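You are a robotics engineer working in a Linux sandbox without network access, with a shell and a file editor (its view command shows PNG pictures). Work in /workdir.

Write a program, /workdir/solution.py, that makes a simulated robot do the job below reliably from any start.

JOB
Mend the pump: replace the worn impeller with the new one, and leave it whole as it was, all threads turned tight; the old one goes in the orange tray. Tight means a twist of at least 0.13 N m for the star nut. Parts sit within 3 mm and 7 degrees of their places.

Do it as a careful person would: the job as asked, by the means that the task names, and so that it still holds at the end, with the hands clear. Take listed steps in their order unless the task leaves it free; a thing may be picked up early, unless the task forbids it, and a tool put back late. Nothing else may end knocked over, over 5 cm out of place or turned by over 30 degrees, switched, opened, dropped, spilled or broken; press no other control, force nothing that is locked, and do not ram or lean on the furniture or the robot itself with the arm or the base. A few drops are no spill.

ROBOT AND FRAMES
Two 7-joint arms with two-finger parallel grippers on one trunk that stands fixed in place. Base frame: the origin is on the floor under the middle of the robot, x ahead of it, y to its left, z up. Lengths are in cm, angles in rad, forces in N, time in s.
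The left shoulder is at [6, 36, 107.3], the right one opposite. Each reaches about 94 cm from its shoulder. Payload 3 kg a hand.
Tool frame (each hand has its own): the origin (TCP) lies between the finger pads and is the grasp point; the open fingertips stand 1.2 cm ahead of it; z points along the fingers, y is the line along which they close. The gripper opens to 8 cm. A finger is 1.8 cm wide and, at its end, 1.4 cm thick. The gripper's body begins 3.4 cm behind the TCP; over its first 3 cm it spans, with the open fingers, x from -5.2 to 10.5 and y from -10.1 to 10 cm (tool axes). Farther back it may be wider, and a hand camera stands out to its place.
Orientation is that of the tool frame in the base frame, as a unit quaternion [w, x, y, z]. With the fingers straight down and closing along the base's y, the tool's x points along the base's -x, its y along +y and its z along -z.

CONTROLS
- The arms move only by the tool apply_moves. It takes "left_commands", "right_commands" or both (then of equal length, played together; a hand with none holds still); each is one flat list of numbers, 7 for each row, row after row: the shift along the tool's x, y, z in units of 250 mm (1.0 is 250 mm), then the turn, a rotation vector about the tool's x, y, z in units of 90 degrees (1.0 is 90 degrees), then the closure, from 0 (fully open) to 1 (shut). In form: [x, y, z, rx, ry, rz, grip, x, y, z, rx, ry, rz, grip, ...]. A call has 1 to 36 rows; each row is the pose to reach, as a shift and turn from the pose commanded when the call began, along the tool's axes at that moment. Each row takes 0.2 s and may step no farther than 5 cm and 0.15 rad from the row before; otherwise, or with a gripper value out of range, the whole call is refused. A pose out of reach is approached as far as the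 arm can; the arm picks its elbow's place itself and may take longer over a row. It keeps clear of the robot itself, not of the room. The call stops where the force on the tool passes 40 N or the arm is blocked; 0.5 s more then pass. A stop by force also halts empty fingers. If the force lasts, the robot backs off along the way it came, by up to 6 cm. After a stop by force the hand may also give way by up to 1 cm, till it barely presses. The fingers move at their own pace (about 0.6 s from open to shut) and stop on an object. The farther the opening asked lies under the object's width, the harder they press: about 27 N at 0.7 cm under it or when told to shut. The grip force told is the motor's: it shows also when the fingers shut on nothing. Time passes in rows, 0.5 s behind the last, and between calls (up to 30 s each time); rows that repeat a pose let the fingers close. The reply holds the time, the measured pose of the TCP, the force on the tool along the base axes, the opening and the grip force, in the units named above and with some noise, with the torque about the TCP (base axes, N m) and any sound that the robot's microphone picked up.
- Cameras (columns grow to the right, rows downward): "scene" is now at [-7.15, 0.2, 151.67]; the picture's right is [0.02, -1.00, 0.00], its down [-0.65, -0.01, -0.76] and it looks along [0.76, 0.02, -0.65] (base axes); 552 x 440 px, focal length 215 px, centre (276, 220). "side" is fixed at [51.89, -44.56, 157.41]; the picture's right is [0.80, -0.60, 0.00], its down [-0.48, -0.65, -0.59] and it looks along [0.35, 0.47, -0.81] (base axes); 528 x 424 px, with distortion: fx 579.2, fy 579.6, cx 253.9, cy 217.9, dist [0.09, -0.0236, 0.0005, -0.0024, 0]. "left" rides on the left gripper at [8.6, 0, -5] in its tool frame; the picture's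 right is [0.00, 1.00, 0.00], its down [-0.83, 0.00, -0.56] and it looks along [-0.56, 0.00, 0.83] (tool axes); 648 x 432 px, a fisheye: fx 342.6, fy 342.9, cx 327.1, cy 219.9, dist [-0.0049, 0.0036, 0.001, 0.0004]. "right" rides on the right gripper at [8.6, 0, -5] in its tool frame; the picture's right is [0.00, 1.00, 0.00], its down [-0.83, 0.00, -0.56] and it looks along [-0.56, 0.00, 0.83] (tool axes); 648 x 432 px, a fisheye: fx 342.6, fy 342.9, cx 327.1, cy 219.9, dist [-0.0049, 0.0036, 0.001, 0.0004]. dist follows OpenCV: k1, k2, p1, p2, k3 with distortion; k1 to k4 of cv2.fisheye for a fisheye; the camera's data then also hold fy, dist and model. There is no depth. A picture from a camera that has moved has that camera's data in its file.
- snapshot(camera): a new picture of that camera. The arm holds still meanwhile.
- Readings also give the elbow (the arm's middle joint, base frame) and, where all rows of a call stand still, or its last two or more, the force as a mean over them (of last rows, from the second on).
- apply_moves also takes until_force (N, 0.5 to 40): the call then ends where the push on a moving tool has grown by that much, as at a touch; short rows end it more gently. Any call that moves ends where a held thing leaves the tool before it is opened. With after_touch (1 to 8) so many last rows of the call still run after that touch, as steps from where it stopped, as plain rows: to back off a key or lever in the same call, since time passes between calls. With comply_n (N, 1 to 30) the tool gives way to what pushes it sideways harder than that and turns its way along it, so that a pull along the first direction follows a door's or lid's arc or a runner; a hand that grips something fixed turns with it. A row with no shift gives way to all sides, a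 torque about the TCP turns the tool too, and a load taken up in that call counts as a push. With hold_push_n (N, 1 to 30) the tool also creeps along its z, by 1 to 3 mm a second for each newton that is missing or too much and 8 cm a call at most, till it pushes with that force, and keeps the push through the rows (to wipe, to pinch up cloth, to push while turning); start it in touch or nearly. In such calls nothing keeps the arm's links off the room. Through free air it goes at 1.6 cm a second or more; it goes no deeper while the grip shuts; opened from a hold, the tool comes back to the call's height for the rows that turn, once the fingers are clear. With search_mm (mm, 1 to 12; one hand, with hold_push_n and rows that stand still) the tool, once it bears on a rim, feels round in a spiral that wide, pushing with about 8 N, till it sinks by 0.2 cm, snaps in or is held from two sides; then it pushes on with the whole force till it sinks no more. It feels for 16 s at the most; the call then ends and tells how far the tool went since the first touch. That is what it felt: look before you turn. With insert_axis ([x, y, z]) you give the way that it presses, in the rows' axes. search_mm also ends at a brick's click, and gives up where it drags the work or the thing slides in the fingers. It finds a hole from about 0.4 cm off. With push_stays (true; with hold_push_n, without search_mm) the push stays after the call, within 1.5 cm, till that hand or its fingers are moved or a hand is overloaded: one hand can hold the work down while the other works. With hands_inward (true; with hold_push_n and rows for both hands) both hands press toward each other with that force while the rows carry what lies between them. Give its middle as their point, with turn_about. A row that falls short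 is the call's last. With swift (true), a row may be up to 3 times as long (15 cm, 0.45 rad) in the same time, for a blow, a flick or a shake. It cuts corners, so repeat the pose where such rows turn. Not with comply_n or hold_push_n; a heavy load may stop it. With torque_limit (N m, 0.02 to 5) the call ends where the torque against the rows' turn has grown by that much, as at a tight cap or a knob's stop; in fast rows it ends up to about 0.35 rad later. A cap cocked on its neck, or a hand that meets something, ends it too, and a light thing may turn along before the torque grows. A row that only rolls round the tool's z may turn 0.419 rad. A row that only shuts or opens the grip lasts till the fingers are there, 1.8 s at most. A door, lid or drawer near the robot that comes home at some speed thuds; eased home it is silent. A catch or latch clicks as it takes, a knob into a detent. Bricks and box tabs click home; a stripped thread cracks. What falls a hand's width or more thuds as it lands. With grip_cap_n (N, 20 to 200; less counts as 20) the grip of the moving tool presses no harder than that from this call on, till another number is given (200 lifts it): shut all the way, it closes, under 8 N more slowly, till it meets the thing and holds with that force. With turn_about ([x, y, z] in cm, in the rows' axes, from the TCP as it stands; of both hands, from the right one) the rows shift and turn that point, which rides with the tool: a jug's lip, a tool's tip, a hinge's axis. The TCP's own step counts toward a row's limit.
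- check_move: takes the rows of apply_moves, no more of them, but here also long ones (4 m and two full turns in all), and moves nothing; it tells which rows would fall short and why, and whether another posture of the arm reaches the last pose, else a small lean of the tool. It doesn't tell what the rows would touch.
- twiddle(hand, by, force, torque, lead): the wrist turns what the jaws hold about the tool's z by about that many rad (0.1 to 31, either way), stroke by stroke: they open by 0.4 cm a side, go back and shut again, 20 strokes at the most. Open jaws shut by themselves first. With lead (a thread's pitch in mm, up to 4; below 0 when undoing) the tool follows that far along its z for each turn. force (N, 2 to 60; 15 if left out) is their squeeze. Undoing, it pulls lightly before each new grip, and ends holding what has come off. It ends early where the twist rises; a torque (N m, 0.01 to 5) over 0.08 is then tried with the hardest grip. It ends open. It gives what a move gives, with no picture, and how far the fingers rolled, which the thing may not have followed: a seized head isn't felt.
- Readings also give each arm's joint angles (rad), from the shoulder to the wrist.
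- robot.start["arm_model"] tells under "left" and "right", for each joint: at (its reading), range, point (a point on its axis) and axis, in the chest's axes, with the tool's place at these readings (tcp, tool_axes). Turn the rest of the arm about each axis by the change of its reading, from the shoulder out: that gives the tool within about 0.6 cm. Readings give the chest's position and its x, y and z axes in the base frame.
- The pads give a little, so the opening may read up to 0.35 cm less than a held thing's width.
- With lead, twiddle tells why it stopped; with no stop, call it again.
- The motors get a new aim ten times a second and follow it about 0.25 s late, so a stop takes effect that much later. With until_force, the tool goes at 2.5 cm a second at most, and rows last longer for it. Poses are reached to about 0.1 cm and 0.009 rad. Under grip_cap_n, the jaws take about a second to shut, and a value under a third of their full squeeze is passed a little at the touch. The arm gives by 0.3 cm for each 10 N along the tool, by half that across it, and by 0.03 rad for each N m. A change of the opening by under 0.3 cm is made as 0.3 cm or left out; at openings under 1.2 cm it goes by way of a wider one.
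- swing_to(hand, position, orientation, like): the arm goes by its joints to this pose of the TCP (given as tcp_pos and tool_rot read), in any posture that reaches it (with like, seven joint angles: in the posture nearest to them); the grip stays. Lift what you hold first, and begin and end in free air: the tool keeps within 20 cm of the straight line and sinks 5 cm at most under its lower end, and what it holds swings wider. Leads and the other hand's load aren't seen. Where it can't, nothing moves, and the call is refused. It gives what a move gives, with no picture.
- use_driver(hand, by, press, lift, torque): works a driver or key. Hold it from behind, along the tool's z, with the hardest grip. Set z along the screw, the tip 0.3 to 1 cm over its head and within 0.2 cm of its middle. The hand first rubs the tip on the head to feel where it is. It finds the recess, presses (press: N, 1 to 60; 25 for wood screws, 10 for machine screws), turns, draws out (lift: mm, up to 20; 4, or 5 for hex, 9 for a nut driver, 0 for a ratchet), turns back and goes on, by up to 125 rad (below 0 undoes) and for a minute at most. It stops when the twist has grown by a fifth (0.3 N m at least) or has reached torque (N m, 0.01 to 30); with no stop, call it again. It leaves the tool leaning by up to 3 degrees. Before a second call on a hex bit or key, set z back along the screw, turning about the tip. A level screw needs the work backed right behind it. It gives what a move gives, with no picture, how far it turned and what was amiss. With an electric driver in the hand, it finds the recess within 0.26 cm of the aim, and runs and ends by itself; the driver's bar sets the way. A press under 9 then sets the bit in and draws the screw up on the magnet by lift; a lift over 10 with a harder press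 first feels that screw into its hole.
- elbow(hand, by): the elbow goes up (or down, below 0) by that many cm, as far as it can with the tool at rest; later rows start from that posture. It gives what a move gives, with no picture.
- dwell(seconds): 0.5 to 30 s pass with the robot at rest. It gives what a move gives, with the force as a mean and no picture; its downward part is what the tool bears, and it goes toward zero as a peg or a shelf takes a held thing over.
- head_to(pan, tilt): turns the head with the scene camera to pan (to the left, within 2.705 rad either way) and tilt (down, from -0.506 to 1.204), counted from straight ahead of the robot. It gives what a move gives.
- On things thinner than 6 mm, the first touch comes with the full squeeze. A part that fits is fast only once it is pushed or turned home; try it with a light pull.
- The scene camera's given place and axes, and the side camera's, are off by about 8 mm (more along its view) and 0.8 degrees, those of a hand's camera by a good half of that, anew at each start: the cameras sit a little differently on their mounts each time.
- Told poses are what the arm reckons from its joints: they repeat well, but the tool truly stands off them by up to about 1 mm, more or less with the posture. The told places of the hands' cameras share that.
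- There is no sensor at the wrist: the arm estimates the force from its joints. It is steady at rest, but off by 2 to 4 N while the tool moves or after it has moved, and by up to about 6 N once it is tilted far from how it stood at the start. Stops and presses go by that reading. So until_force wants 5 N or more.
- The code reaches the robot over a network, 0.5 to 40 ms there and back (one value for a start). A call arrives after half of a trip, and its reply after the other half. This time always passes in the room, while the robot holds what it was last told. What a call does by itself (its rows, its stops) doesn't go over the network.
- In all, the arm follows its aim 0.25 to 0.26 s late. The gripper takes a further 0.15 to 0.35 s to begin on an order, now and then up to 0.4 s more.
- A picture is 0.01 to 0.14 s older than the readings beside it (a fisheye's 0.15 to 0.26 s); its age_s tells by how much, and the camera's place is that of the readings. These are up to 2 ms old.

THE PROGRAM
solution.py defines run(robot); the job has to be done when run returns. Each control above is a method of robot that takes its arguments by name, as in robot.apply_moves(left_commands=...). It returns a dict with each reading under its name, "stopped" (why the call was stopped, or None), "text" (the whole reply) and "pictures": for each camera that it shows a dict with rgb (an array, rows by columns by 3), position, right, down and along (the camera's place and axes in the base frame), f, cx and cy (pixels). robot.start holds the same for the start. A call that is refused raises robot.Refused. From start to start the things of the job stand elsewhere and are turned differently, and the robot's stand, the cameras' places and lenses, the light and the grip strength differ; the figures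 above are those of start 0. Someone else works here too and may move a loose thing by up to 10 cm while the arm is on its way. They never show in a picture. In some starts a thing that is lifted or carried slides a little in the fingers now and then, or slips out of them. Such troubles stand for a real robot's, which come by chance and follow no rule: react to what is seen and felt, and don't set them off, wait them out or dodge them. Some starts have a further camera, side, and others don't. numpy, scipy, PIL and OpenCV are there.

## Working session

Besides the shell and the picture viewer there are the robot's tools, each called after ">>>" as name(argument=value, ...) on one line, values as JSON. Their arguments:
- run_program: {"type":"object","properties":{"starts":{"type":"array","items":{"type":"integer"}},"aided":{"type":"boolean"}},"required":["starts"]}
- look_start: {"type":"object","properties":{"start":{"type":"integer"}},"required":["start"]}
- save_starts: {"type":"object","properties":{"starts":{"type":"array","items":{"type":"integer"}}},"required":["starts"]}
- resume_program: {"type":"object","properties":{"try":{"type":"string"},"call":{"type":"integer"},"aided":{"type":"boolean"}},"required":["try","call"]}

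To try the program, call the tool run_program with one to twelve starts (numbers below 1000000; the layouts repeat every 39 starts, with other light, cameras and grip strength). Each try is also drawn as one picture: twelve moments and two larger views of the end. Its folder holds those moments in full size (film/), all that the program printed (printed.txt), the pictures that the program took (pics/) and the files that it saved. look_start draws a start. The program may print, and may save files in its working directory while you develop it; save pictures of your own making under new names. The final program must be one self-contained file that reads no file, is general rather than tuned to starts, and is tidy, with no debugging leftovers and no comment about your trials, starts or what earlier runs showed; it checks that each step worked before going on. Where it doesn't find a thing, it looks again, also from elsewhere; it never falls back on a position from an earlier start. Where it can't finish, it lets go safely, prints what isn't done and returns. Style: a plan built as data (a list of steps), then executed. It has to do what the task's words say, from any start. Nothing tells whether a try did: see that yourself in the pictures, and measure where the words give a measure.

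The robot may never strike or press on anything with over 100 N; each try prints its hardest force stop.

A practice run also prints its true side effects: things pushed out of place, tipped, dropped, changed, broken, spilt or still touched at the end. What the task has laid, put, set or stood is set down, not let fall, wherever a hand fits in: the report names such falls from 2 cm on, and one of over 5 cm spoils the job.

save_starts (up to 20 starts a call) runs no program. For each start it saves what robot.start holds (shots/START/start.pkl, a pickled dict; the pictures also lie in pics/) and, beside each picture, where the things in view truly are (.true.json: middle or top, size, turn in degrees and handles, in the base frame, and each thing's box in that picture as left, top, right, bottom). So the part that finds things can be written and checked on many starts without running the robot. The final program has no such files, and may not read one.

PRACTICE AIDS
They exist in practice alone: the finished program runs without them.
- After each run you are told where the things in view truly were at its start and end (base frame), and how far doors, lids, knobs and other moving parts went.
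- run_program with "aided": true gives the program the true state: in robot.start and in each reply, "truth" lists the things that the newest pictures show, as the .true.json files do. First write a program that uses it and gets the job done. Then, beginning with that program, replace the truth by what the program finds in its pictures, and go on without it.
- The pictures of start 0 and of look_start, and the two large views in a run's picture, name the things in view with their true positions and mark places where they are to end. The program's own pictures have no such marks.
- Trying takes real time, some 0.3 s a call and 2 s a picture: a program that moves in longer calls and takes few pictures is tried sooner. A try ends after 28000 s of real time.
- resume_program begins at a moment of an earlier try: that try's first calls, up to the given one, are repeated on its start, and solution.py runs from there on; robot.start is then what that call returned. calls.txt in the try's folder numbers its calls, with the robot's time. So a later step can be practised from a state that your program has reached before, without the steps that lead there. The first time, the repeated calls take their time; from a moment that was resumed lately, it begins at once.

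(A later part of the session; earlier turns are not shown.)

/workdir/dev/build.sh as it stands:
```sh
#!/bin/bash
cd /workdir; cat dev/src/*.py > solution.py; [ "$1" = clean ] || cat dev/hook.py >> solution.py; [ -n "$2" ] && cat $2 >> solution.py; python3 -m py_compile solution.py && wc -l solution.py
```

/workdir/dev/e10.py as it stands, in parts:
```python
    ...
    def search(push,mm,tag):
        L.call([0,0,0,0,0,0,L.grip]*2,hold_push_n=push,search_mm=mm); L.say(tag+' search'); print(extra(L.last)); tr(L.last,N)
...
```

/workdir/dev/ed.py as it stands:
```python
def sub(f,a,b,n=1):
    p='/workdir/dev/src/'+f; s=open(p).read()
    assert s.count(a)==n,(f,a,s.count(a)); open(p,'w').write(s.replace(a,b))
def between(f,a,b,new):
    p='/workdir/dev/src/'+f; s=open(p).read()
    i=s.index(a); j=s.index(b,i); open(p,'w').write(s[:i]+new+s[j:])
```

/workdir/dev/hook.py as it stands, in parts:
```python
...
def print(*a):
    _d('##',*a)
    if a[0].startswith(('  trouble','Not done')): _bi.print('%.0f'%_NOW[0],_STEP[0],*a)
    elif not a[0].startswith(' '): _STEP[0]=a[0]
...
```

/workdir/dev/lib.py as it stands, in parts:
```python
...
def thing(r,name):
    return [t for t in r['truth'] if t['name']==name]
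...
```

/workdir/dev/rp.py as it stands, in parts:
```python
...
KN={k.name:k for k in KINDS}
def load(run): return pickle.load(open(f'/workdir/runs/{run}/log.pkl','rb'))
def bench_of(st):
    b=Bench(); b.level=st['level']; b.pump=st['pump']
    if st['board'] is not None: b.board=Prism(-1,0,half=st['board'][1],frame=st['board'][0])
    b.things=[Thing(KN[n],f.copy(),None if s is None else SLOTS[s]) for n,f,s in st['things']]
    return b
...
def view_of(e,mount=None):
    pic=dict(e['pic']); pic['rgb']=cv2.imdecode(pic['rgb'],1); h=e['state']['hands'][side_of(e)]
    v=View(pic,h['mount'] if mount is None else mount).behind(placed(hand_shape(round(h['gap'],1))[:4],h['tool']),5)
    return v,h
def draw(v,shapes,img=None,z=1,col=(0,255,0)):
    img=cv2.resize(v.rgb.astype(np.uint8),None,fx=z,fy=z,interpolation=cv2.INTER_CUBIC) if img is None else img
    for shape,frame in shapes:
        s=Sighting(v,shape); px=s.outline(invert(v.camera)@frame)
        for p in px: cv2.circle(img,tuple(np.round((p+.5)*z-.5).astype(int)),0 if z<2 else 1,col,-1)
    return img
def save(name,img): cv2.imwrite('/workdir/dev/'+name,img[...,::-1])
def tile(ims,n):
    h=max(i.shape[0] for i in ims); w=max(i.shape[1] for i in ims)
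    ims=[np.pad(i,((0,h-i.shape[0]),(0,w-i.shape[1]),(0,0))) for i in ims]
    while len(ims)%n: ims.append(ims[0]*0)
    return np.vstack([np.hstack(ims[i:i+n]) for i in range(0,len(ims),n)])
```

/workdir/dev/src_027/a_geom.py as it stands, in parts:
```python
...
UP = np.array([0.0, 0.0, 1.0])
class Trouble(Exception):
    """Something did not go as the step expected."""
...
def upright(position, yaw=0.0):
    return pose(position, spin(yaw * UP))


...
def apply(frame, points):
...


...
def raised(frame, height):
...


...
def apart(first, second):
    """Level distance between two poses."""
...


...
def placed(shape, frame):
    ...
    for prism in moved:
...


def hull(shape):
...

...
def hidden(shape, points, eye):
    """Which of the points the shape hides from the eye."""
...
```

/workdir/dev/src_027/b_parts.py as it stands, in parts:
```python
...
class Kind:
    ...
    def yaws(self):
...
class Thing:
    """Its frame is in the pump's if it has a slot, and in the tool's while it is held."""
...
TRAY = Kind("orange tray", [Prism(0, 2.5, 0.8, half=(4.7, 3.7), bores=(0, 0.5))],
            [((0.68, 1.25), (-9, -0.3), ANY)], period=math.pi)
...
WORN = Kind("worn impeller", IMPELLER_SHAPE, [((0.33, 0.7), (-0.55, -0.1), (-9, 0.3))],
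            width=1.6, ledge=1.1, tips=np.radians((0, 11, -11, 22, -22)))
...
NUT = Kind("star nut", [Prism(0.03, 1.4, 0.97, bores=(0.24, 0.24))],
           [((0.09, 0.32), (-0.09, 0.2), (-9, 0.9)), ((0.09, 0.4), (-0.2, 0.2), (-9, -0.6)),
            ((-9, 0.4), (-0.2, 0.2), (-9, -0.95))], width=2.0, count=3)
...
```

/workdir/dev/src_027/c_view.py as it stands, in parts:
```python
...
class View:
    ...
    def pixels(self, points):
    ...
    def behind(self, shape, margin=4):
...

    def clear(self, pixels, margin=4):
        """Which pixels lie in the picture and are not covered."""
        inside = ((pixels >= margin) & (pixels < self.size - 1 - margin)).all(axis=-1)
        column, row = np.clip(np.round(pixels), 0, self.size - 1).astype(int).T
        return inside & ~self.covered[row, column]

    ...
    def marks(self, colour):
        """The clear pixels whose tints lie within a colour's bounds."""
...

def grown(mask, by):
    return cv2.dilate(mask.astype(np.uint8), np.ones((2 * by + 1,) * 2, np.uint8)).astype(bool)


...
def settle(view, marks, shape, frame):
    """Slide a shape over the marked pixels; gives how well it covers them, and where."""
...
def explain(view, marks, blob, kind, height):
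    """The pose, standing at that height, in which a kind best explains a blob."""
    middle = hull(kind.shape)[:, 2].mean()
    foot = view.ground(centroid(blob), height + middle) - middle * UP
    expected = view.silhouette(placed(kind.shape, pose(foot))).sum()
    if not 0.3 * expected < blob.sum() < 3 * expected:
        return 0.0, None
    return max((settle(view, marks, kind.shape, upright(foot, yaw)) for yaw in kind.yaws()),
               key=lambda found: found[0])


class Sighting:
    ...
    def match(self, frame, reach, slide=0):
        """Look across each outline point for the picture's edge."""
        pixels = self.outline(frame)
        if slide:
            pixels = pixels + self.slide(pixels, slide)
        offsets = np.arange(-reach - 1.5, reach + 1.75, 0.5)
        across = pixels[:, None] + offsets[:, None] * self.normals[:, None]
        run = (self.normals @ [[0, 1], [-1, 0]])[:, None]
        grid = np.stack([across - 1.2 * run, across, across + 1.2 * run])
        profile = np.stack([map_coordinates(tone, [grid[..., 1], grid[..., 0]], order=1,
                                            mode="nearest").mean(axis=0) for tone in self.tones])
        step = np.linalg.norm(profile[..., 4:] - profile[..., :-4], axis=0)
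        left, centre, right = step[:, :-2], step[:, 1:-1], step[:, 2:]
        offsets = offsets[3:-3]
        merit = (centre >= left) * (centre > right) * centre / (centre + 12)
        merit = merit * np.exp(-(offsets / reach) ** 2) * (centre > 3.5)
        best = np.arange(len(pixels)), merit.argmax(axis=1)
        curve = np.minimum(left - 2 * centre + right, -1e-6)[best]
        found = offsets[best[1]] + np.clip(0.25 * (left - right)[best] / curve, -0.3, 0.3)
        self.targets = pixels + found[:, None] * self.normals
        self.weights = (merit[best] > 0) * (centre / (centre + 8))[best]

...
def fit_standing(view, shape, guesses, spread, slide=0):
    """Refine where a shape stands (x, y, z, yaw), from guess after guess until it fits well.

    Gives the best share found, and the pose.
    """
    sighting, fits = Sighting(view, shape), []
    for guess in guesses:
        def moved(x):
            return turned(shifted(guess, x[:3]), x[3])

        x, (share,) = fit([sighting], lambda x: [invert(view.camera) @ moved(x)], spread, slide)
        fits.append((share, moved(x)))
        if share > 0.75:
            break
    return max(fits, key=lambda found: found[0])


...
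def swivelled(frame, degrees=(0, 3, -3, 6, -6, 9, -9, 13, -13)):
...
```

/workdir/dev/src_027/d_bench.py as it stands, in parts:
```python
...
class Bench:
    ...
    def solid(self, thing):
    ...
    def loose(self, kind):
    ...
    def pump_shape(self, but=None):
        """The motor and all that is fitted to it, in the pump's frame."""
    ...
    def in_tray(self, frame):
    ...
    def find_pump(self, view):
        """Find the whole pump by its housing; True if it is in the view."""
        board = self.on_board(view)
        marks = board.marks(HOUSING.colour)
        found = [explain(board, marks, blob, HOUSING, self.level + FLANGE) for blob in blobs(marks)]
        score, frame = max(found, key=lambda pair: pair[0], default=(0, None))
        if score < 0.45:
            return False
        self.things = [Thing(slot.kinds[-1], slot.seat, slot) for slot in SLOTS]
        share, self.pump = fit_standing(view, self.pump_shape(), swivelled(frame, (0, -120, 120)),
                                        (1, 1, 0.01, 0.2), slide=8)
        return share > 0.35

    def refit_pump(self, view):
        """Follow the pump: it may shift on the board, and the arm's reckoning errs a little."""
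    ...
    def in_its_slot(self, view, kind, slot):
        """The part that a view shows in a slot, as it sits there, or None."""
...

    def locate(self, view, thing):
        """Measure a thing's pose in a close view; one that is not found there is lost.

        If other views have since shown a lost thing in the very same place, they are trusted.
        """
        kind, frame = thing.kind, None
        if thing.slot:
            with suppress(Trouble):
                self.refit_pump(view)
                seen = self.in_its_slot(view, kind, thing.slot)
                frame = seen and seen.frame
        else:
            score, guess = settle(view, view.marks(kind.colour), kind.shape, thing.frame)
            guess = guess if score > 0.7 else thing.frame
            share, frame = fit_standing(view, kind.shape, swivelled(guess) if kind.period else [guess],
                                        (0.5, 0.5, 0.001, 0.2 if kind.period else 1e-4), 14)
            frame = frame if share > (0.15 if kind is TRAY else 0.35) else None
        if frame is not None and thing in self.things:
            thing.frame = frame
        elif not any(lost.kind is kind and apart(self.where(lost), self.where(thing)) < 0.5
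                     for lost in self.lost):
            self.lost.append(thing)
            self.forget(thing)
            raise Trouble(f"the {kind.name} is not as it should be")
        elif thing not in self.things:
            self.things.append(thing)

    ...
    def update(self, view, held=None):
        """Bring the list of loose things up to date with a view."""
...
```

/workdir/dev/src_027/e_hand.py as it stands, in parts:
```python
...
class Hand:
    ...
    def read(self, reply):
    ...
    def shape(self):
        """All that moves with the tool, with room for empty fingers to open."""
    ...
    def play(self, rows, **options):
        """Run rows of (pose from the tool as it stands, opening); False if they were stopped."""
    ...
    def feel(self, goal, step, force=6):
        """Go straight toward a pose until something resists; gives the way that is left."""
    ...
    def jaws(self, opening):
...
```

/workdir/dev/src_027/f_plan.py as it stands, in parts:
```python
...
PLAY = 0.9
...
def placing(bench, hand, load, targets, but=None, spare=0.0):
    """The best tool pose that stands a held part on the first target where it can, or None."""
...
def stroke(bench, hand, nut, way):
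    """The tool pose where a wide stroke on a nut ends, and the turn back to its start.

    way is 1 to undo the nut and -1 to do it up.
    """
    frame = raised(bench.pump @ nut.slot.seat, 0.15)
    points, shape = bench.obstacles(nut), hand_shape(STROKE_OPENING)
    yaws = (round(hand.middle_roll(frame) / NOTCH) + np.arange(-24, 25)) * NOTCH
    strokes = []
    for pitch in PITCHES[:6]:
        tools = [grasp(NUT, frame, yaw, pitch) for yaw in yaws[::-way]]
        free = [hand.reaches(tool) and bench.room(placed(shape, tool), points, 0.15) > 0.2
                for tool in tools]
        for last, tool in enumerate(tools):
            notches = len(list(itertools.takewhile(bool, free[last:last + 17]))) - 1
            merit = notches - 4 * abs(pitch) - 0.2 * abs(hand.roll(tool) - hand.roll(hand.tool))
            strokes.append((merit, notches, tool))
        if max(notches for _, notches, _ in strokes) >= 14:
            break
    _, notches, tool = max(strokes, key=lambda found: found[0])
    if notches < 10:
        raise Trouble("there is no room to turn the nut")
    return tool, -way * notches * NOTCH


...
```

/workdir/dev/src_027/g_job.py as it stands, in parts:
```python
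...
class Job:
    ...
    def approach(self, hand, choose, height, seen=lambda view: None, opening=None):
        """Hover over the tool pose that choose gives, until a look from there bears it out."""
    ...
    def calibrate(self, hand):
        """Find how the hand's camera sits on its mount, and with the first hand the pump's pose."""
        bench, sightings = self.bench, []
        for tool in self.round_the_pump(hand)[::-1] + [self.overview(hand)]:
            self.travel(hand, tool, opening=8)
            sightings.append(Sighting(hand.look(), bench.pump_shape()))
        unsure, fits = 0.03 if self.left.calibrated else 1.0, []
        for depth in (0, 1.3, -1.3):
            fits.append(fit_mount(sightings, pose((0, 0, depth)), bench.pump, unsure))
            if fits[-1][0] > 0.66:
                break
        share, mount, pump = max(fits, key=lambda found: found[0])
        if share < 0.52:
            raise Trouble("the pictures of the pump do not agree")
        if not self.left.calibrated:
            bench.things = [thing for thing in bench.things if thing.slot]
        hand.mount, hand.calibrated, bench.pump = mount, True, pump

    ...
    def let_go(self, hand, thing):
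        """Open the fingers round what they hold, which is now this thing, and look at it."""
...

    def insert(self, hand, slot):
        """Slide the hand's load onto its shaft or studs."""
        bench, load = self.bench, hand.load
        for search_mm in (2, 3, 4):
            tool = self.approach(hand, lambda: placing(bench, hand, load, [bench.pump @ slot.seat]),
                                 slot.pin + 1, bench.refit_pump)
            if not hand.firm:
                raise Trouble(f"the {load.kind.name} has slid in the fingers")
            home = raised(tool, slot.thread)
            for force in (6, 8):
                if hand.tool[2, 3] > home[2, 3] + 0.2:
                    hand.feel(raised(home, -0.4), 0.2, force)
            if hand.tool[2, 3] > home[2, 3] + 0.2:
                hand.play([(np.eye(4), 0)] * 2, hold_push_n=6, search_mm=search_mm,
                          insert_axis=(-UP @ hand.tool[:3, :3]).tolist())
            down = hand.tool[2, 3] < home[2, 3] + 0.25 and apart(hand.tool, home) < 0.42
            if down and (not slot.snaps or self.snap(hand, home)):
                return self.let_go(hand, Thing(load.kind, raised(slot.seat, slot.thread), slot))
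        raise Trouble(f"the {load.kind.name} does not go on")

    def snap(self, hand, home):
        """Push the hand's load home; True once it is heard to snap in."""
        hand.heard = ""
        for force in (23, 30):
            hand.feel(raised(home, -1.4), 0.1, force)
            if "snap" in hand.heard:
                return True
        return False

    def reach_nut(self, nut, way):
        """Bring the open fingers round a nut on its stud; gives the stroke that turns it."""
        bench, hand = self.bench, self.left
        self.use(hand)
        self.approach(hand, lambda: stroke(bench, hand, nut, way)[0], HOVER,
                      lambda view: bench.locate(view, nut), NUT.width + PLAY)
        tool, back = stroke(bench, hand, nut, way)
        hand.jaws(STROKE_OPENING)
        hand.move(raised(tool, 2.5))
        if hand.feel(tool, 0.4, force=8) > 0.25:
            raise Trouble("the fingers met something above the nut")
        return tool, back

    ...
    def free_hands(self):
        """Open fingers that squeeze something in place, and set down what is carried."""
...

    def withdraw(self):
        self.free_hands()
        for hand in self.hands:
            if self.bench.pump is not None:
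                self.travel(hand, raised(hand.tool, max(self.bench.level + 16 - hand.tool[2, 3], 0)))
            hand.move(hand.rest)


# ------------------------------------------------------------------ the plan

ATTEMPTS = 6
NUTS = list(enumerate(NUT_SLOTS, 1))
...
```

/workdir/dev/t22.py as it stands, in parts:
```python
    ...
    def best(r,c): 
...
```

```bash
cd /workdir; cat > dev/t32.py <<'E'
exec(open('/workdir/dev/rp.py').read())
L=load('027_start220')['log']
ims=[]
for n in (301,308,315,322):
    e=L[n-1]; v,h=view_of(e); b=bench_of(e['state'])
    th=min(b.loose(NUT),key=lambda t:apart(t.frame,h['tool']))
    b.update(v)
    score,guess=settle(v,v.marks(NUT.colour),NUT.shape,th.frame)
    print(n,'settle %.2f'%score,(guess-th.frame)[:2,3].round(2))
    res=[]
    for sl in (0,6,14):
        s,f=fit_standing(v,NUT.shape,[th.frame],(0.5,0.5,0.001,1e-4),sl); print('  ',sl,round(s,2),(f-th.frame)[:2,3].round(2)); res.append(f)
    img=draw(v,[(NUT.shape,res[0])],z=3); img=draw(v,[(NUT.shape,res[2])],img,z=3,col=(255,0,0))
    c=(v.pixels(th.frame[:3,3])*3).astype(int); ims.append(np.clip(img[max(c[1]-230,0):c[1]+170,c[0]-220:c[0]+220]*1.6,0,255).astype(np.uint8))
save('v.png',tile(ims,2))
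E
python3 dev/t32.py
```

```text
301 settle 0.49 [ 0.73 -0.05]
   0 0.57 [-0.03  0.02]
   6 0.44 [ 0.3  -0.04]
   14 0.47 [-0.59 -0.49]
308 settle 0.55 [ 0.5  -0.09]
   0 0.59 [-0.06 -0.09]
   6 0.57 [-0.07 -0.09]
   14 0.45 [-0.76 -0.45]
315 settle 0.52 [ 0.6  -0.05]
   0 0.45 [-0.07 -0.  ]
   6 0.38 [ 0.23 -0.15]
   14 0.38 [-0.69 -0.47]
322 settle 0.54 [ 0.65 -0.06]
   0 0.56 [-0.08 -0.01]
   6 0.58 [-0.08 -0.01]
   14 0.58 [-0.08 -0.01]
```

View /workdir/dev/v.png

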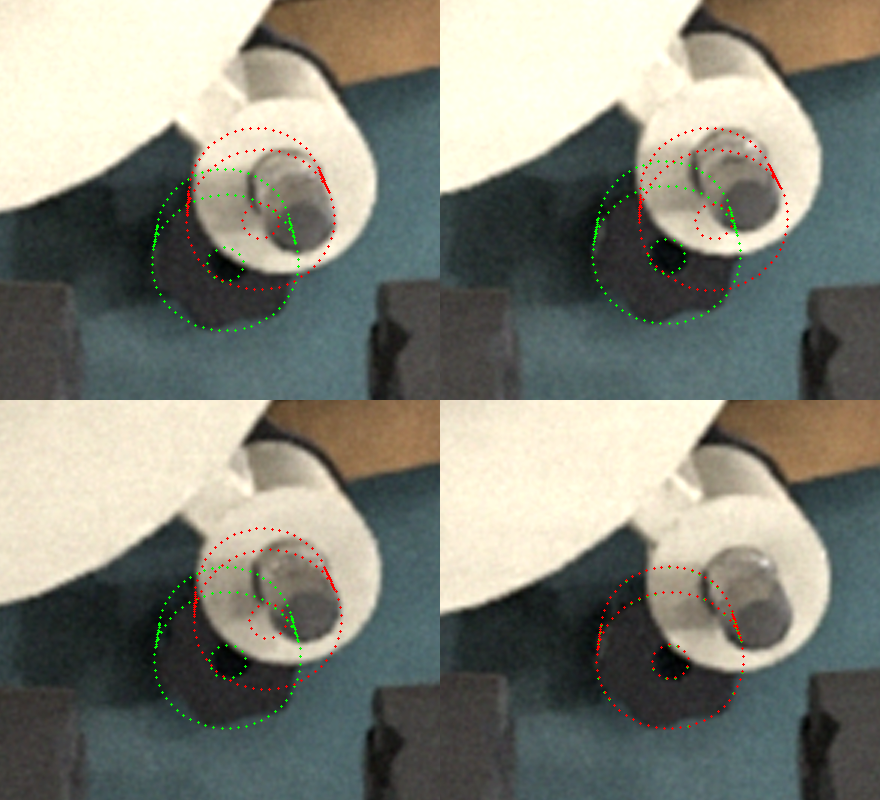

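```bash
cd /workdir; for f in runs/0[012]*/debug.txt; do grep -H -B1 "has slipped" $f | awk -v r=$(dirname $f | sed 's/runs.//') '/left the tool|gap/ {p=$5" "$6" "$7} /has slipped/ {print r, $2, $6,$7, p}' ; done 2>/dev/null | head -60; ls runs | wc -l; ls runs | cut -c1-3 | uniq -c | tr '\n' ' '
```

```text
016_start1 529.2 new impeller n19 [67.59, -1.56,
016_start1 572.8 keeper has n15 [64.59, 21.1,
016_start25 536.8 keeper has n9 [81.78, 10.97,
017_start57 1176.8 star nut n3 [75.28, 12.56,
018_start41 421.6 star nut n14 [81.85, 21.35,
018_start57 172.4 star nut n15 [75.27, 12.54,
018_start67 737.9 housing has n18 [76.17, 21.79,
018_start67 971.5 star nut n15 [76.05, 11.38,
019_start131 625.0 star nut n16 [76.17, 16.44,
019_start133 548.8 keeper has n14 [72.4, 14.18,
020_start143 588.4 keeper has n20 [67.32, 5.47,
020_start143 938.6 star nut n20 [81.26, 8.12,
024_start206 660.4 star nut n20 [80.63, 16.96,
024_start207 443.0 star nut n20 [70.76, 17.28,
024_start207 467.1 housing has n9 [80.06, 29.67,
025_start217 585.0 keeper has n18 [78.97, 12.21,
027_start229 303.4 star nut n17 [68.93, 21.93,
027_start229 491.5 keeper has n20 [70.31, 14.6,
027_start229 694.2 keeper has n20 [64.29, 15.81,
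114
      1 003       1 004       1 005       1 006       1 007       1 008       1 009       1 010       4 011       6 012       1 013       1 014       1 015       4 016      10 017      10 018      12 019      12 020       1 021       1 022       1 023      12 024      12 025       6 026      12 027 
```

```bash
cd /workdir; for r in 016_start1 016_start25 017_start57 018_start41 018_start57 018_start67 019_start131 019_start133 020_start143 024_start206 024_start207 025_start217; do echo "== $r"; grep -B1 -E "trouble|Not done" runs/$r/debug.txt | grep -v "^--" | grep -E "trouble|Not done|left the tool" | sed 's/stopped in row.*left the tool.*//; s/##   trouble://' | cut -c1-90 | head -8; done; cat dev/t18.py
```

```text
== 016_start1
  529.2   212 l n19 [67.59, -1.56, 87.03] yaw -30 lean 0 gap 0.0 F [-3.5, -1.1, 0.5]  
  529.2  the new impeller has slipped out of the fingers
  572.8   239 l n15 [64.59, 21.1, 82.64] yaw -10 lean 0 gap 0.0 F [-2.6, -1.1, -1.6]  
  572.8  the keeper has slipped out of the fingers
  902.8  the left hand fell short
== 016_start25
  448.8  the star nut is not where it was
  512.6  things keep changing
  530.1  things keep changing
  536.8  the keeper has slipped out of the fingers
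  614.3  the orange tray is not where it was
  667.6  the orange tray is not where it was
  720.6  the orange tray is not where it was
  772.8  the orange tray is not where it was
== 017_start57
  650.8  the housing is not home
  708.1  the housing does not go on
  751.3  the pump does not look as it should
  773.3  the star nut has slid in the fingers
  929.2  the star nut has slid in the fingers
  963.9  the star nut has slid in the fingers
 1114.0  the pump does not look as it should
 1147.4  the pump does not look as it should
== 018_start41
  421.6   145 l n14 [81.85, 21.35, 79.49] yaw -80 lean 0 gap 0.0 F [-1.3, 0.6, 1.7]  
  421.6  the star nut has slipped out of the fingers
== 018_start57
  172.4   59 l n15 [75.27, 12.54, 86.02] yaw -50 lean 0 gap 0.0 F [-0.2, -1.1, -0.1]  
  172.4  the star nut has slipped out of the fingers
== 018_start67
  516.8  the worn impeller does not come off
  540.8  the fingers missed the worn impeller
  567.4  the worn impeller does not come off
  591.5  the fingers missed the worn impeller
  615.7  the fingers missed the worn impeller
  737.9   328 l n18 [76.17, 21.79, 86.89] yaw -10 lean 0 gap 0.0 F [0.0, 2.0, 1.0]  
  737.9  the housing has slipped out of the fingers
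  775.5  the pump does not look as it should
== 019_start131
  625.0   268 l n16 [76.17, 16.44, 86.98] yaw -61 lean 0 gap 0.0 F [-0.7, 0.8, 0.0]  
  625.0  the star nut has slipped out of the fingers
== 019_start133
  548.8   234 l n14 [72.4, 14.18, 86.17] yaw -16 lean 0 gap 0.0 F [-0.5, 1.2, -0.2]  
  548.8  the keeper has slipped out of the fingers
  586.1  the keeper is not to be seen
  623.1  the keeper is not to be seen
  660.1  the keeper is not to be seen
  696.9  the keeper is not to be seen
  733.5  the keeper is not to be seen
  733.5 ## Not done: press on the keeper; put on the housing; screw on star nut 1; screw o
== 020_start143
  588.4   239 l n20 [67.32, 5.47, 86.09] yaw -20 lean 0 gap 0.0 F [-3.7, 0.5, 0.6]  
  588.4  the keeper has slipped out of the fingers
  938.6   391 l n20 [81.26, 8.12, 84.45] yaw -32 lean 22 gap 0.0 F [-1.5, 2.0, -1.7]  
  938.6  the star nut has slipped out of the fingers
== 024_start206
  574.6  the keeper is not as it should be
  660.4   282 l n20 [80.63, 16.96, 87.09] yaw 30 lean 0 gap 0.0 F [0.9, -1.3, -0.3]  
  660.4  the star nut has slipped out of the fingers
== 024_start207
  443.0   149 l n20 [70.76, 17.28, 87.2] yaw -10 lean 22 gap 0.0 F [-0.8, 2.5, 1.0]  
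  443.0  the star nut has slipped out of the fingers
  467.1   164 l n9 [80.06, 29.67, 88.93] yaw -0 lean 11 gap 0.0 F [-0.1, 1.5, -1.3]  
  467.1  the housing has slipped out of the fingers
== 025_start217
  585.0   237 l n18 [78.97, 12.21, 83.22] yaw -61 lean 0 gap 0.0 F [0.6, 1.3, -0.8]  
  585.0  the keeper has slipped out of the fingers
import pickle,sys,glob,numpy as np
# slips and moves by others
for f in sorted(sum((glob.glob(f'/workdir/runs/{p}_*/log.pkl') for p in sys.argv[1:]),[])):
    L=pickle.load(open(f,'rb'))['log']; run=f.split('/')[-2]; prev=None
    for i,e in enumerate(L):
        if not e['truth'] or 'left_tcp_pos' not in e: continue
        T=[t for t in e['truth'] if 'centre' in t]
        if prev is not None:
            tcps=[np.array(x[s+'_tcp_pos']) for x in (e,pe) for s in ('left','right') if x[s+'_grasp_force']>10 and x[s+'_finger_gap']>0.3]
            slip='left the tool' in (e.get('stopped') or '')
            for t in T:
                same=[p for p in prev if p['name']==t['name']]
                if not same or len(same)!=len([x for x in T if x['name']==t['name']]): continue
                if min(np.linalg.norm(np.array(p['centre'])-t['centre']) for p in same)<0.4: continue
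                old=[p for p in same if min(np.linalg.norm(np.array(p['centre'])-x['centre']) for x in T if x['name']==t['name'])>0.4]
                if not old: continue
                held=any(np.linalg.norm(c-old[0]['centre'])<3.5 or np.linalg.norm(c-t['centre'])<3.5 for c in tcps)
                if slip or not held and np.linalg.norm(np.array(old[0]['centre'][:2])-t['centre'][:2])>0.4:
                    print(run,'%.0f'%e['t'],e['step'][:20],'SLIP' if slip else 'move',t['name'],old[0]['centre'],old[0]['yaw'],'->',t['centre'],t['yaw'],'tilt',t['tilt'],'tcp',e['left_tcp_pos'] if slip else '')
        prev=T; pe=e
```

```bash
cd /workdir; cat > /tmp/e.py <<'E'
exec(open('/workdir/dev/ed.py').read())
between('g_job.py','    def insert(self, hand, slot):','    def reach_nut(','''    def insert(self, hand, slot):
        """Slide the hand's load onto its shaft or studs, and push it home if it snaps in."""
        bench, load = self.bench, hand.load
        hand.heard = ""
        for search_mm in (2, 3, 4):
            tool = self.approach(hand, lambda: placing(bench, hand, load, [bench.pump @ slot.seat]),
                                 slot.pin + 1, bench.refit_pump)
            if not hand.firm:
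                raise Trouble(f"the {load.kind.name} has slid in the fingers")
            home = raised(tool, slot.thread)
            entered = self.sink(hand, home, search_mm)
            if entered and slot.snaps:
                hand.feel(raised(home, -1.4), 0.1, force=23)
                if "snap" not in hand.heard:
                    hand.feel(raised(home, -1.4), 0.1, force=30)
            if "snap" in hand.heard if slot.snaps else entered:
                return self.let_go(hand, Thing(load.kind, raised(slot.seat, slot.thread), slot))
        raise Trouble(f"the {load.kind.name} does not go on")

    def sink(self, hand, home, search_mm):
        """Lower the load, and feel round for the hole if it bears too soon; True if it went in."""
        for force in (6, 8):
            if hand.tool[2, 3] > home[2, 3] + 0.2:
                hand.feel(raised(home, -0.4), 0.2, force)
        touch = hand.tool[2, 3]
        if touch > home[2, 3] + 0.2:
            hand.play([(np.eye(4), 0)] * 2, hold_push_n=6, search_mm=search_mm,
                      insert_axis=(-UP @ hand.tool[:3, :3]).tolist())
        return hand.tool[2, 3] < max(home[2, 3] + 0.25, touch - 0.3) and apart(hand.tool, home) < 0.42

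''')
sub('g_job.py','''    def withdraw(self):
        self.free_hands()
        for hand in self.hands:
''','''    def withdraw(self):
        """Take the hands away; a load with no better place is set down right where it is."""
        with suppress(Trouble):
            self.free_hands()
        for hand in self.hands:
            if hand.load:
                hand.load = None
                hand.feel(raised(hand.tool, self.bench.level - hand.tool[2, 3]), 0.2)
                hand.jaws(hand.gap + PLAY)
        for hand in self.hands:
''')
sub('g_job.py','ATTEMPTS = 6','ATTEMPTS = 8')
sub('c_view.py','''    def clear(self, pixels, margin=4):''','''    def past(self, others, shape):
        """The same view, covered by those of the other prisms that stand in front of a shape."""
        points, eye = hull(shape), self.camera[:3, 3]
        return self.behind([prism for prism in others if hidden([prism], points, eye).any()], 2)

    def clear(self, pixels, margin=4):''')
sub('d_bench.py','''            score, guess = settle(view, view.marks(kind.colour), kind.shape, thing.frame)
''','''            view = view.past(placed(self.pump_shape(), self.pump), self.solid(thing))
            score, guess = settle(view, view.marks(kind.colour), kind.shape, thing.frame)
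''')
E
python3 /tmp/e.py; cat > dev/t32.py <<'E'
exec(open('/workdir/dev/rp.py').read())
L=load('027_start220')['log']
for n in (301,308,315,322):
    e=L[n-1]; v,h=view_of(e); b=bench_of(e['state'])
    th=min(b.loose(NUT),key=lambda t:apart(t.frame,h['tool']))
    b.update(v); f0=th.frame.copy(); t=time.time()
    v2=v.past(placed(b.pump_shape(), b.pump), b.solid(th)); t=time.time()-t
    s,f=fit_standing(v2,NUT.shape,[th.frame],(0.5,0.5,0.001,1e-4),14)
    b.locate(v,th); print(n,round(s,2),(th.frame-f0)[:2,3].round(2),round(t,3))
E
python3 dev/t32.py; grep -E "keep" runs/019_start133/debug.txt | grep things | tail -3; ls runs/019_start133; python3 dev/t18.py 016 017 018 019 020 | grep SLIP | cut -c1-200
```

```text
301 0.46 [-0.7  -0.43] 0.011
308 0.72 [-0.07 -0.09] 0.011
315 0.36 [-0.76 -0.37] 0.011
322 0.66 [-0.08 -0.01] 0.011
  515.3     things oran(82,-9) hous(76,29) new (76,3) keep(66,19) star(70,22) star(76,22) star(82,22)
  526.7     things oran(82,-9) hous(76,29) keep(66,19) star(70,22) star(76,22) star(82,22)
  535.4     things oran(82,-9) hous(76,29) worn(81,-7) keep(66,19) star(70,22) star(76,22) star(82,22)
calls.txt
debug.txt
film
film.png
log.pkl
pics
printed.txt
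solution.py
016_start1 529 put on the new impel SLIP new impeller [67.6, -1.9, 77.6] 120.0 -> [67.6, -1.8, 76.1] 116.0 tilt 0 tcp [67.59, -1.56, 87.03]
016_start1 573 press on the keeper SLIP impeller keeper [64.8, 21.1, 77.4] -85.0 -> [64.8, 21.1, 75.8] -85.0 tilt 0 tcp [64.59, 21.1, 82.64]
018_start41 422 take off star nut 3 SLIP star nut [81.3, 11.0, 85.3] -27.0 -> [81.7, 21.4, 75.8] -79.0 tilt 0 tcp [81.85, 21.35, 79.49]
018_start57 172 take off star nut 1 SLIP star nut [74.5, -2.5, 85.3] -31.0 -> [75.1, 10.4, 75.8] 15.0 tilt 0 tcp [75.27, 12.54, 86.02]
018_start67 738 put on the housing SLIP pump housing [75.7, 21.8, 79.0] -90.0 -> [77.3, 21.6, 77.4] -83.0 tilt 0 tcp [76.17, 21.79, 86.89]
018_start67 972 screw on star nut 1 SLIP star nut [74.5, -2.6, 85.0] -23.0 -> [76.0, 9.9, 75.8] 5.0 tilt 0 tcp [76.05, 11.38, 85.47]
019_start131 625 screw on star nut 1 SLIP star nut [76.2, 16.7, 77.4] 31.0 -> [76.3, 16.7, 75.8] 71.0 tilt 0 tcp [76.17, 16.44, 86.98]
019_start133 549 press on the keeper SLIP impeller keeper [65.7, 18.9, 77.3] -83.0 -> [55.4, 20.5, 75.1] -83.0 tilt 140 tcp [72.4, 14.18, 86.17]
020_start143 588 press on the keeper SLIP impeller keeper [65.0, 6.5, 77.4] -92.0 -> [65.7, 6.1, 75.8] -95.0 tilt 0 tcp [67.32, 5.47, 86.09]
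020_start143 939 screw on star nut 3 SLIP star nut [81.3, 14.0, 77.3] -158.0 -> [81.2, 9.5, 75.8] -144.0 tilt 0 tcp [81.26, 8.12, 84.45]
```

```bash
cd /workdir; cat > /tmp/e.py <<'E'
exec(open('/workdir/dev/ed.py').read())
between('d_bench.py','''        kind, frame = thing.kind, None
''','''        if frame is not None and thing in self.things:''','''        kind, frame = thing.kind, None
        if thing.slot:
            with suppress(Trouble):
                self.refit_pump(view)
                seen = self.in_its_slot(view, kind, thing.slot)
                frame = seen and seen.frame
        else:
            frame = self.on_its_spot(view, thing)
''')
sub('d_bench.py','''    def locate(self, view, thing):''','''    def on_its_spot(self, view, thing):
        """The pose in which a close view shows a loose thing about where it was, or None."""
        kind = thing.kind
        view = view.past(placed(self.pump_shape(), self.pump), self.solid(thing))
        score, guess = settle(view, view.marks(kind.colour), kind.shape, thing.frame)
        guess = guess if score > 0.7 else thing.frame
        guesses, swivel = (swivelled(guess), 0.2) if kind.period else ([guess], 1e-4)
        share, frame = best(fit_standing(view, kind.shape, guesses, (0.5, 0.5, 0.001, swivel), slide)
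                            for slide in (0, 14))
        return frame if share > (0.15 if kind is TRAY else 0.35) else None

    def locate(self, view, thing):''')
sub('c_view.py','''def grown(mask, by):''','''def best(found):
    """Of tuples that begin with a score, the one that scores highest."""
    return max(found, key=lambda scored: scored[0])


def grown(mask, by):''')
sub('c_view.py','''    return max((settle(view, marks, kind.shape, upright(foot, yaw)) for yaw in kind.yaws()),
               key=lambda found: found[0])''','''    return best(settle(view, marks, kind.shape, upright(foot, yaw)) for yaw in kind.yaws())''')
sub('c_view.py','return max(fits, key=lambda found: found[0])','return best(fits)')
sub('c_view.py','''        best = np.arange(len(pixels)), merit.argmax(axis=1)
        curve = np.minimum(left - 2 * centre + right, -1e-6)[best]
        found = offsets[best[1]] + np.clip(0.25 * (left - right)[best] / curve, -0.3, 0.3)
        self.targets = pixels + found[:, None] * self.normals
        self.weights = (merit[best] > 0) * (centre / (centre + 8))[best]''','''        peak = np.arange(len(pixels)), merit.argmax(axis=1)
        curve = np.minimum(left - 2 * centre + right, -1e-6)[peak]
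        found = offsets[peak[1]] + np.clip(0.25 * (left - right)[peak] / curve, -0.3, 0.3)
        self.targets = pixels + found[:, None] * self.normals
        self.weights = (merit[peak] > 0) * (centre / (centre + 8))[peak]''')
sub('d_bench.py','score, frame = max(found, key=lambda pair: pair[0], default=(0, None))','score, frame = best([(0, None), *found])')
sub('f_plan.py','_, notches, tool = max(strokes, key=lambda found: found[0])','_, notches, tool = best(strokes)')
sub('g_job.py','share, mount, pump = max(fits, key=lambda found: found[0])','share, mount, pump = best(fits)')
E
python3 /tmp/e.py; grep -n "best" dev/src/*.py | grep -v '"""'; python3 dev/t32.py
cat > dev/t33.py <<'E'
# replay of close looks at loose things: new on_its_spot against the old fit
exec(open('/workdir/dev/rp.py').read())
import re
for run in sys.argv[1:]:
    L=load(run)['log']; lines=open(f'/workdir/runs/{run}/debug.txt').read().split('\n'); pic=None; out=[]
    for ln in lines:
        m=re.search(r'pic (\d+)',ln)
        if m: pic=int(m.group(1)); done=False
        if 'fit locate' in ln and not done:
            done=True; e=L[pic-1]; v,h=view_of(e); b=bench_of(e['state'])
            loose=[t for t in b.things if not t.slot and not (t.kind is WORN and b.in_tray(t.frame))]
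            if h['load']: th=b.loose(TRAY)[0]; k=KN[h['load'][0]]; v=v.behind(placed(k.shape,h['tool']@h['load'][1]),8)
            else: th=min(loose,key=lambda t:apart(t.frame,h['tool']))
            b.update(v,h['load'] and KN[h['load'][0]]); kind=th.kind
            score, guess = settle(v, v.marks(kind.colour), kind.shape, th.frame); guess = guess if score > 0.7 else th.frame
            s,f=fit_standing(v, kind.shape, swivelled(guess) if kind.period else [guess],(0.5, 0.5, 0.001, 0.2 if kind.period else 1e-4), 14)
            g=b.on_its_spot(v,th)
            d=None if g is None else apart(f,g)
            if d is None or d>0.04: out.append('%d %s s%.2f d%s'%(pic,kind.name[:4],s,d and round(d,2)))
    print(run,out)
E
python3 dev/t33.py $(ls runs | grep -E "^02[457]")
```

```text
dev/src/c_view.py:108:def best(found):
dev/src/c_view.py:165:    return best(settle(view, marks, kind.shape, upright(foot, yaw)) for yaw in kind.yaws())
dev/src/c_view.py:261:    Gives the best share found, and the pose.
dev/src/c_view.py:272:    return best(fits)
dev/src/d_bench.py:58:        score, frame = best([(0, None), *found])
dev/src/d_bench.py:101:        share, frame = best(fit_standing(view, kind.shape, guesses, (0.5, 0.5, 0.001, swivel), slide)
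dev/src/f_plan.py:85:    _, notches, tool = best(strokes)
dev/src/g_job.py:143:        share, mount, pump = best(fits)
301 0.46 [-0.03  0.02] 0.011
308 0.72 [-0.07 -0.09] 0.012
315 0.36 [-0.09 -0.01] 0.011
322 0.66 [-0.08 -0.01] 0.011
024_start194 []
024_start200 []
024_start201 []
024_start202 ['207 oran s0.52 d0.04']
024_start203 []
024_start204 []
024_start205 ['207 oran s0.47 d0.2']
024_start206 ['233 keep s0.16 dNone']
024_start207 []
024_start208 ['207 oran s0.57 d0.31']
024_start209 []
024_start210 []
025_start211 []
025_start212 []
025_start213 []
025_start214 []
025_start215 []
025_start216 ['234 keep s0.00 dNone']
025_start217 []
025_start218 []
025_start219 []
025_start220 []
025_start221 ['382 star s0.04 dNone']
025_start222 []
027_start213 []
027_start220 ['71 star s0.54 d0.07', '301 star s0.47 d0.76', '308 star s0.45 d0.78', '315 star s0.38 d0.75']
027_start222 []
027_start223 []
027_start224 []
027_start225 []
027_start226 []
027_start227 ['210 oran s0.41 d0.11']
027_start228 []
027_start229 ['225 keep s0.34 dNone', '232 keep s0.38 d0.06']
027_start230 ['359 star s0.16 dNone']
027_start231 []
```

```bash
cd /workdir; cat > dev/t34.py <<'E'
exec(open('/workdir/dev/rp.py').read())
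L=load('027_start229')['log']
ims=[]
for n in (225,232,244,264,287,177):
    e=L[n-1]; v,h=view_of(e); b=bench_of(e['state'])
    c=(v.pixels(apply(h['tool'],(0,0,0.8 if h['load'] else 4.8)))).astype(int)
    img=v.rgb[c[1]-50:c[1]+50,c[0]-55:c[0]+55]
    ims.append(cv2.resize(np.clip(img*1.4,0,255).astype(np.uint8),None,fx=3,fy=3,interpolation=cv2.INTER_CUBIC))
save('v.png',tile(ims,3))
E
python3 dev/t34.py
```

```text
(no output)
```

View /workdir/dev/v.png

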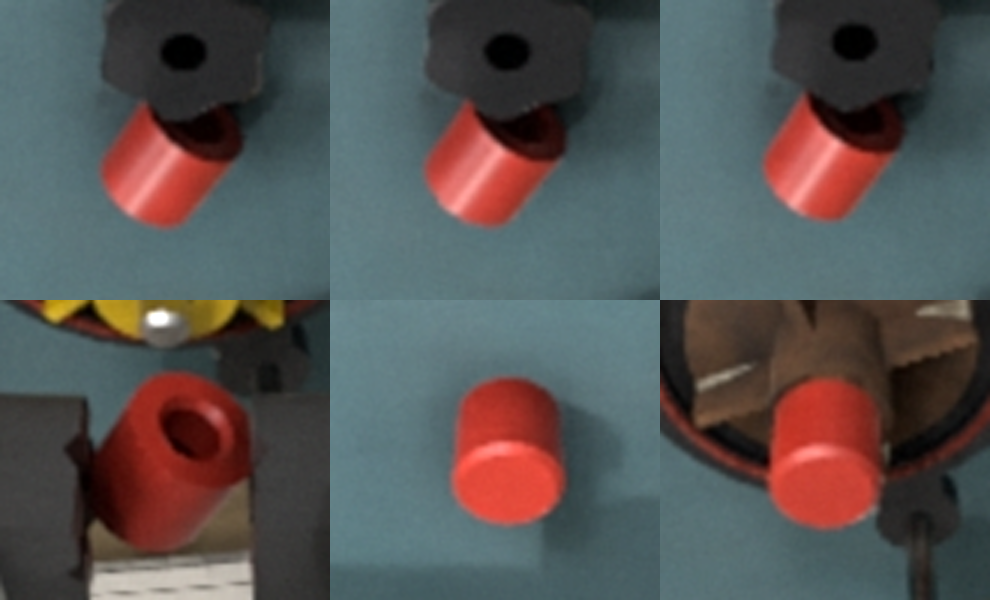

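```bash
cd /workdir; dev/build.sh; cp -r dev/src dev/src_028
```

```text
1611 solution.py
```

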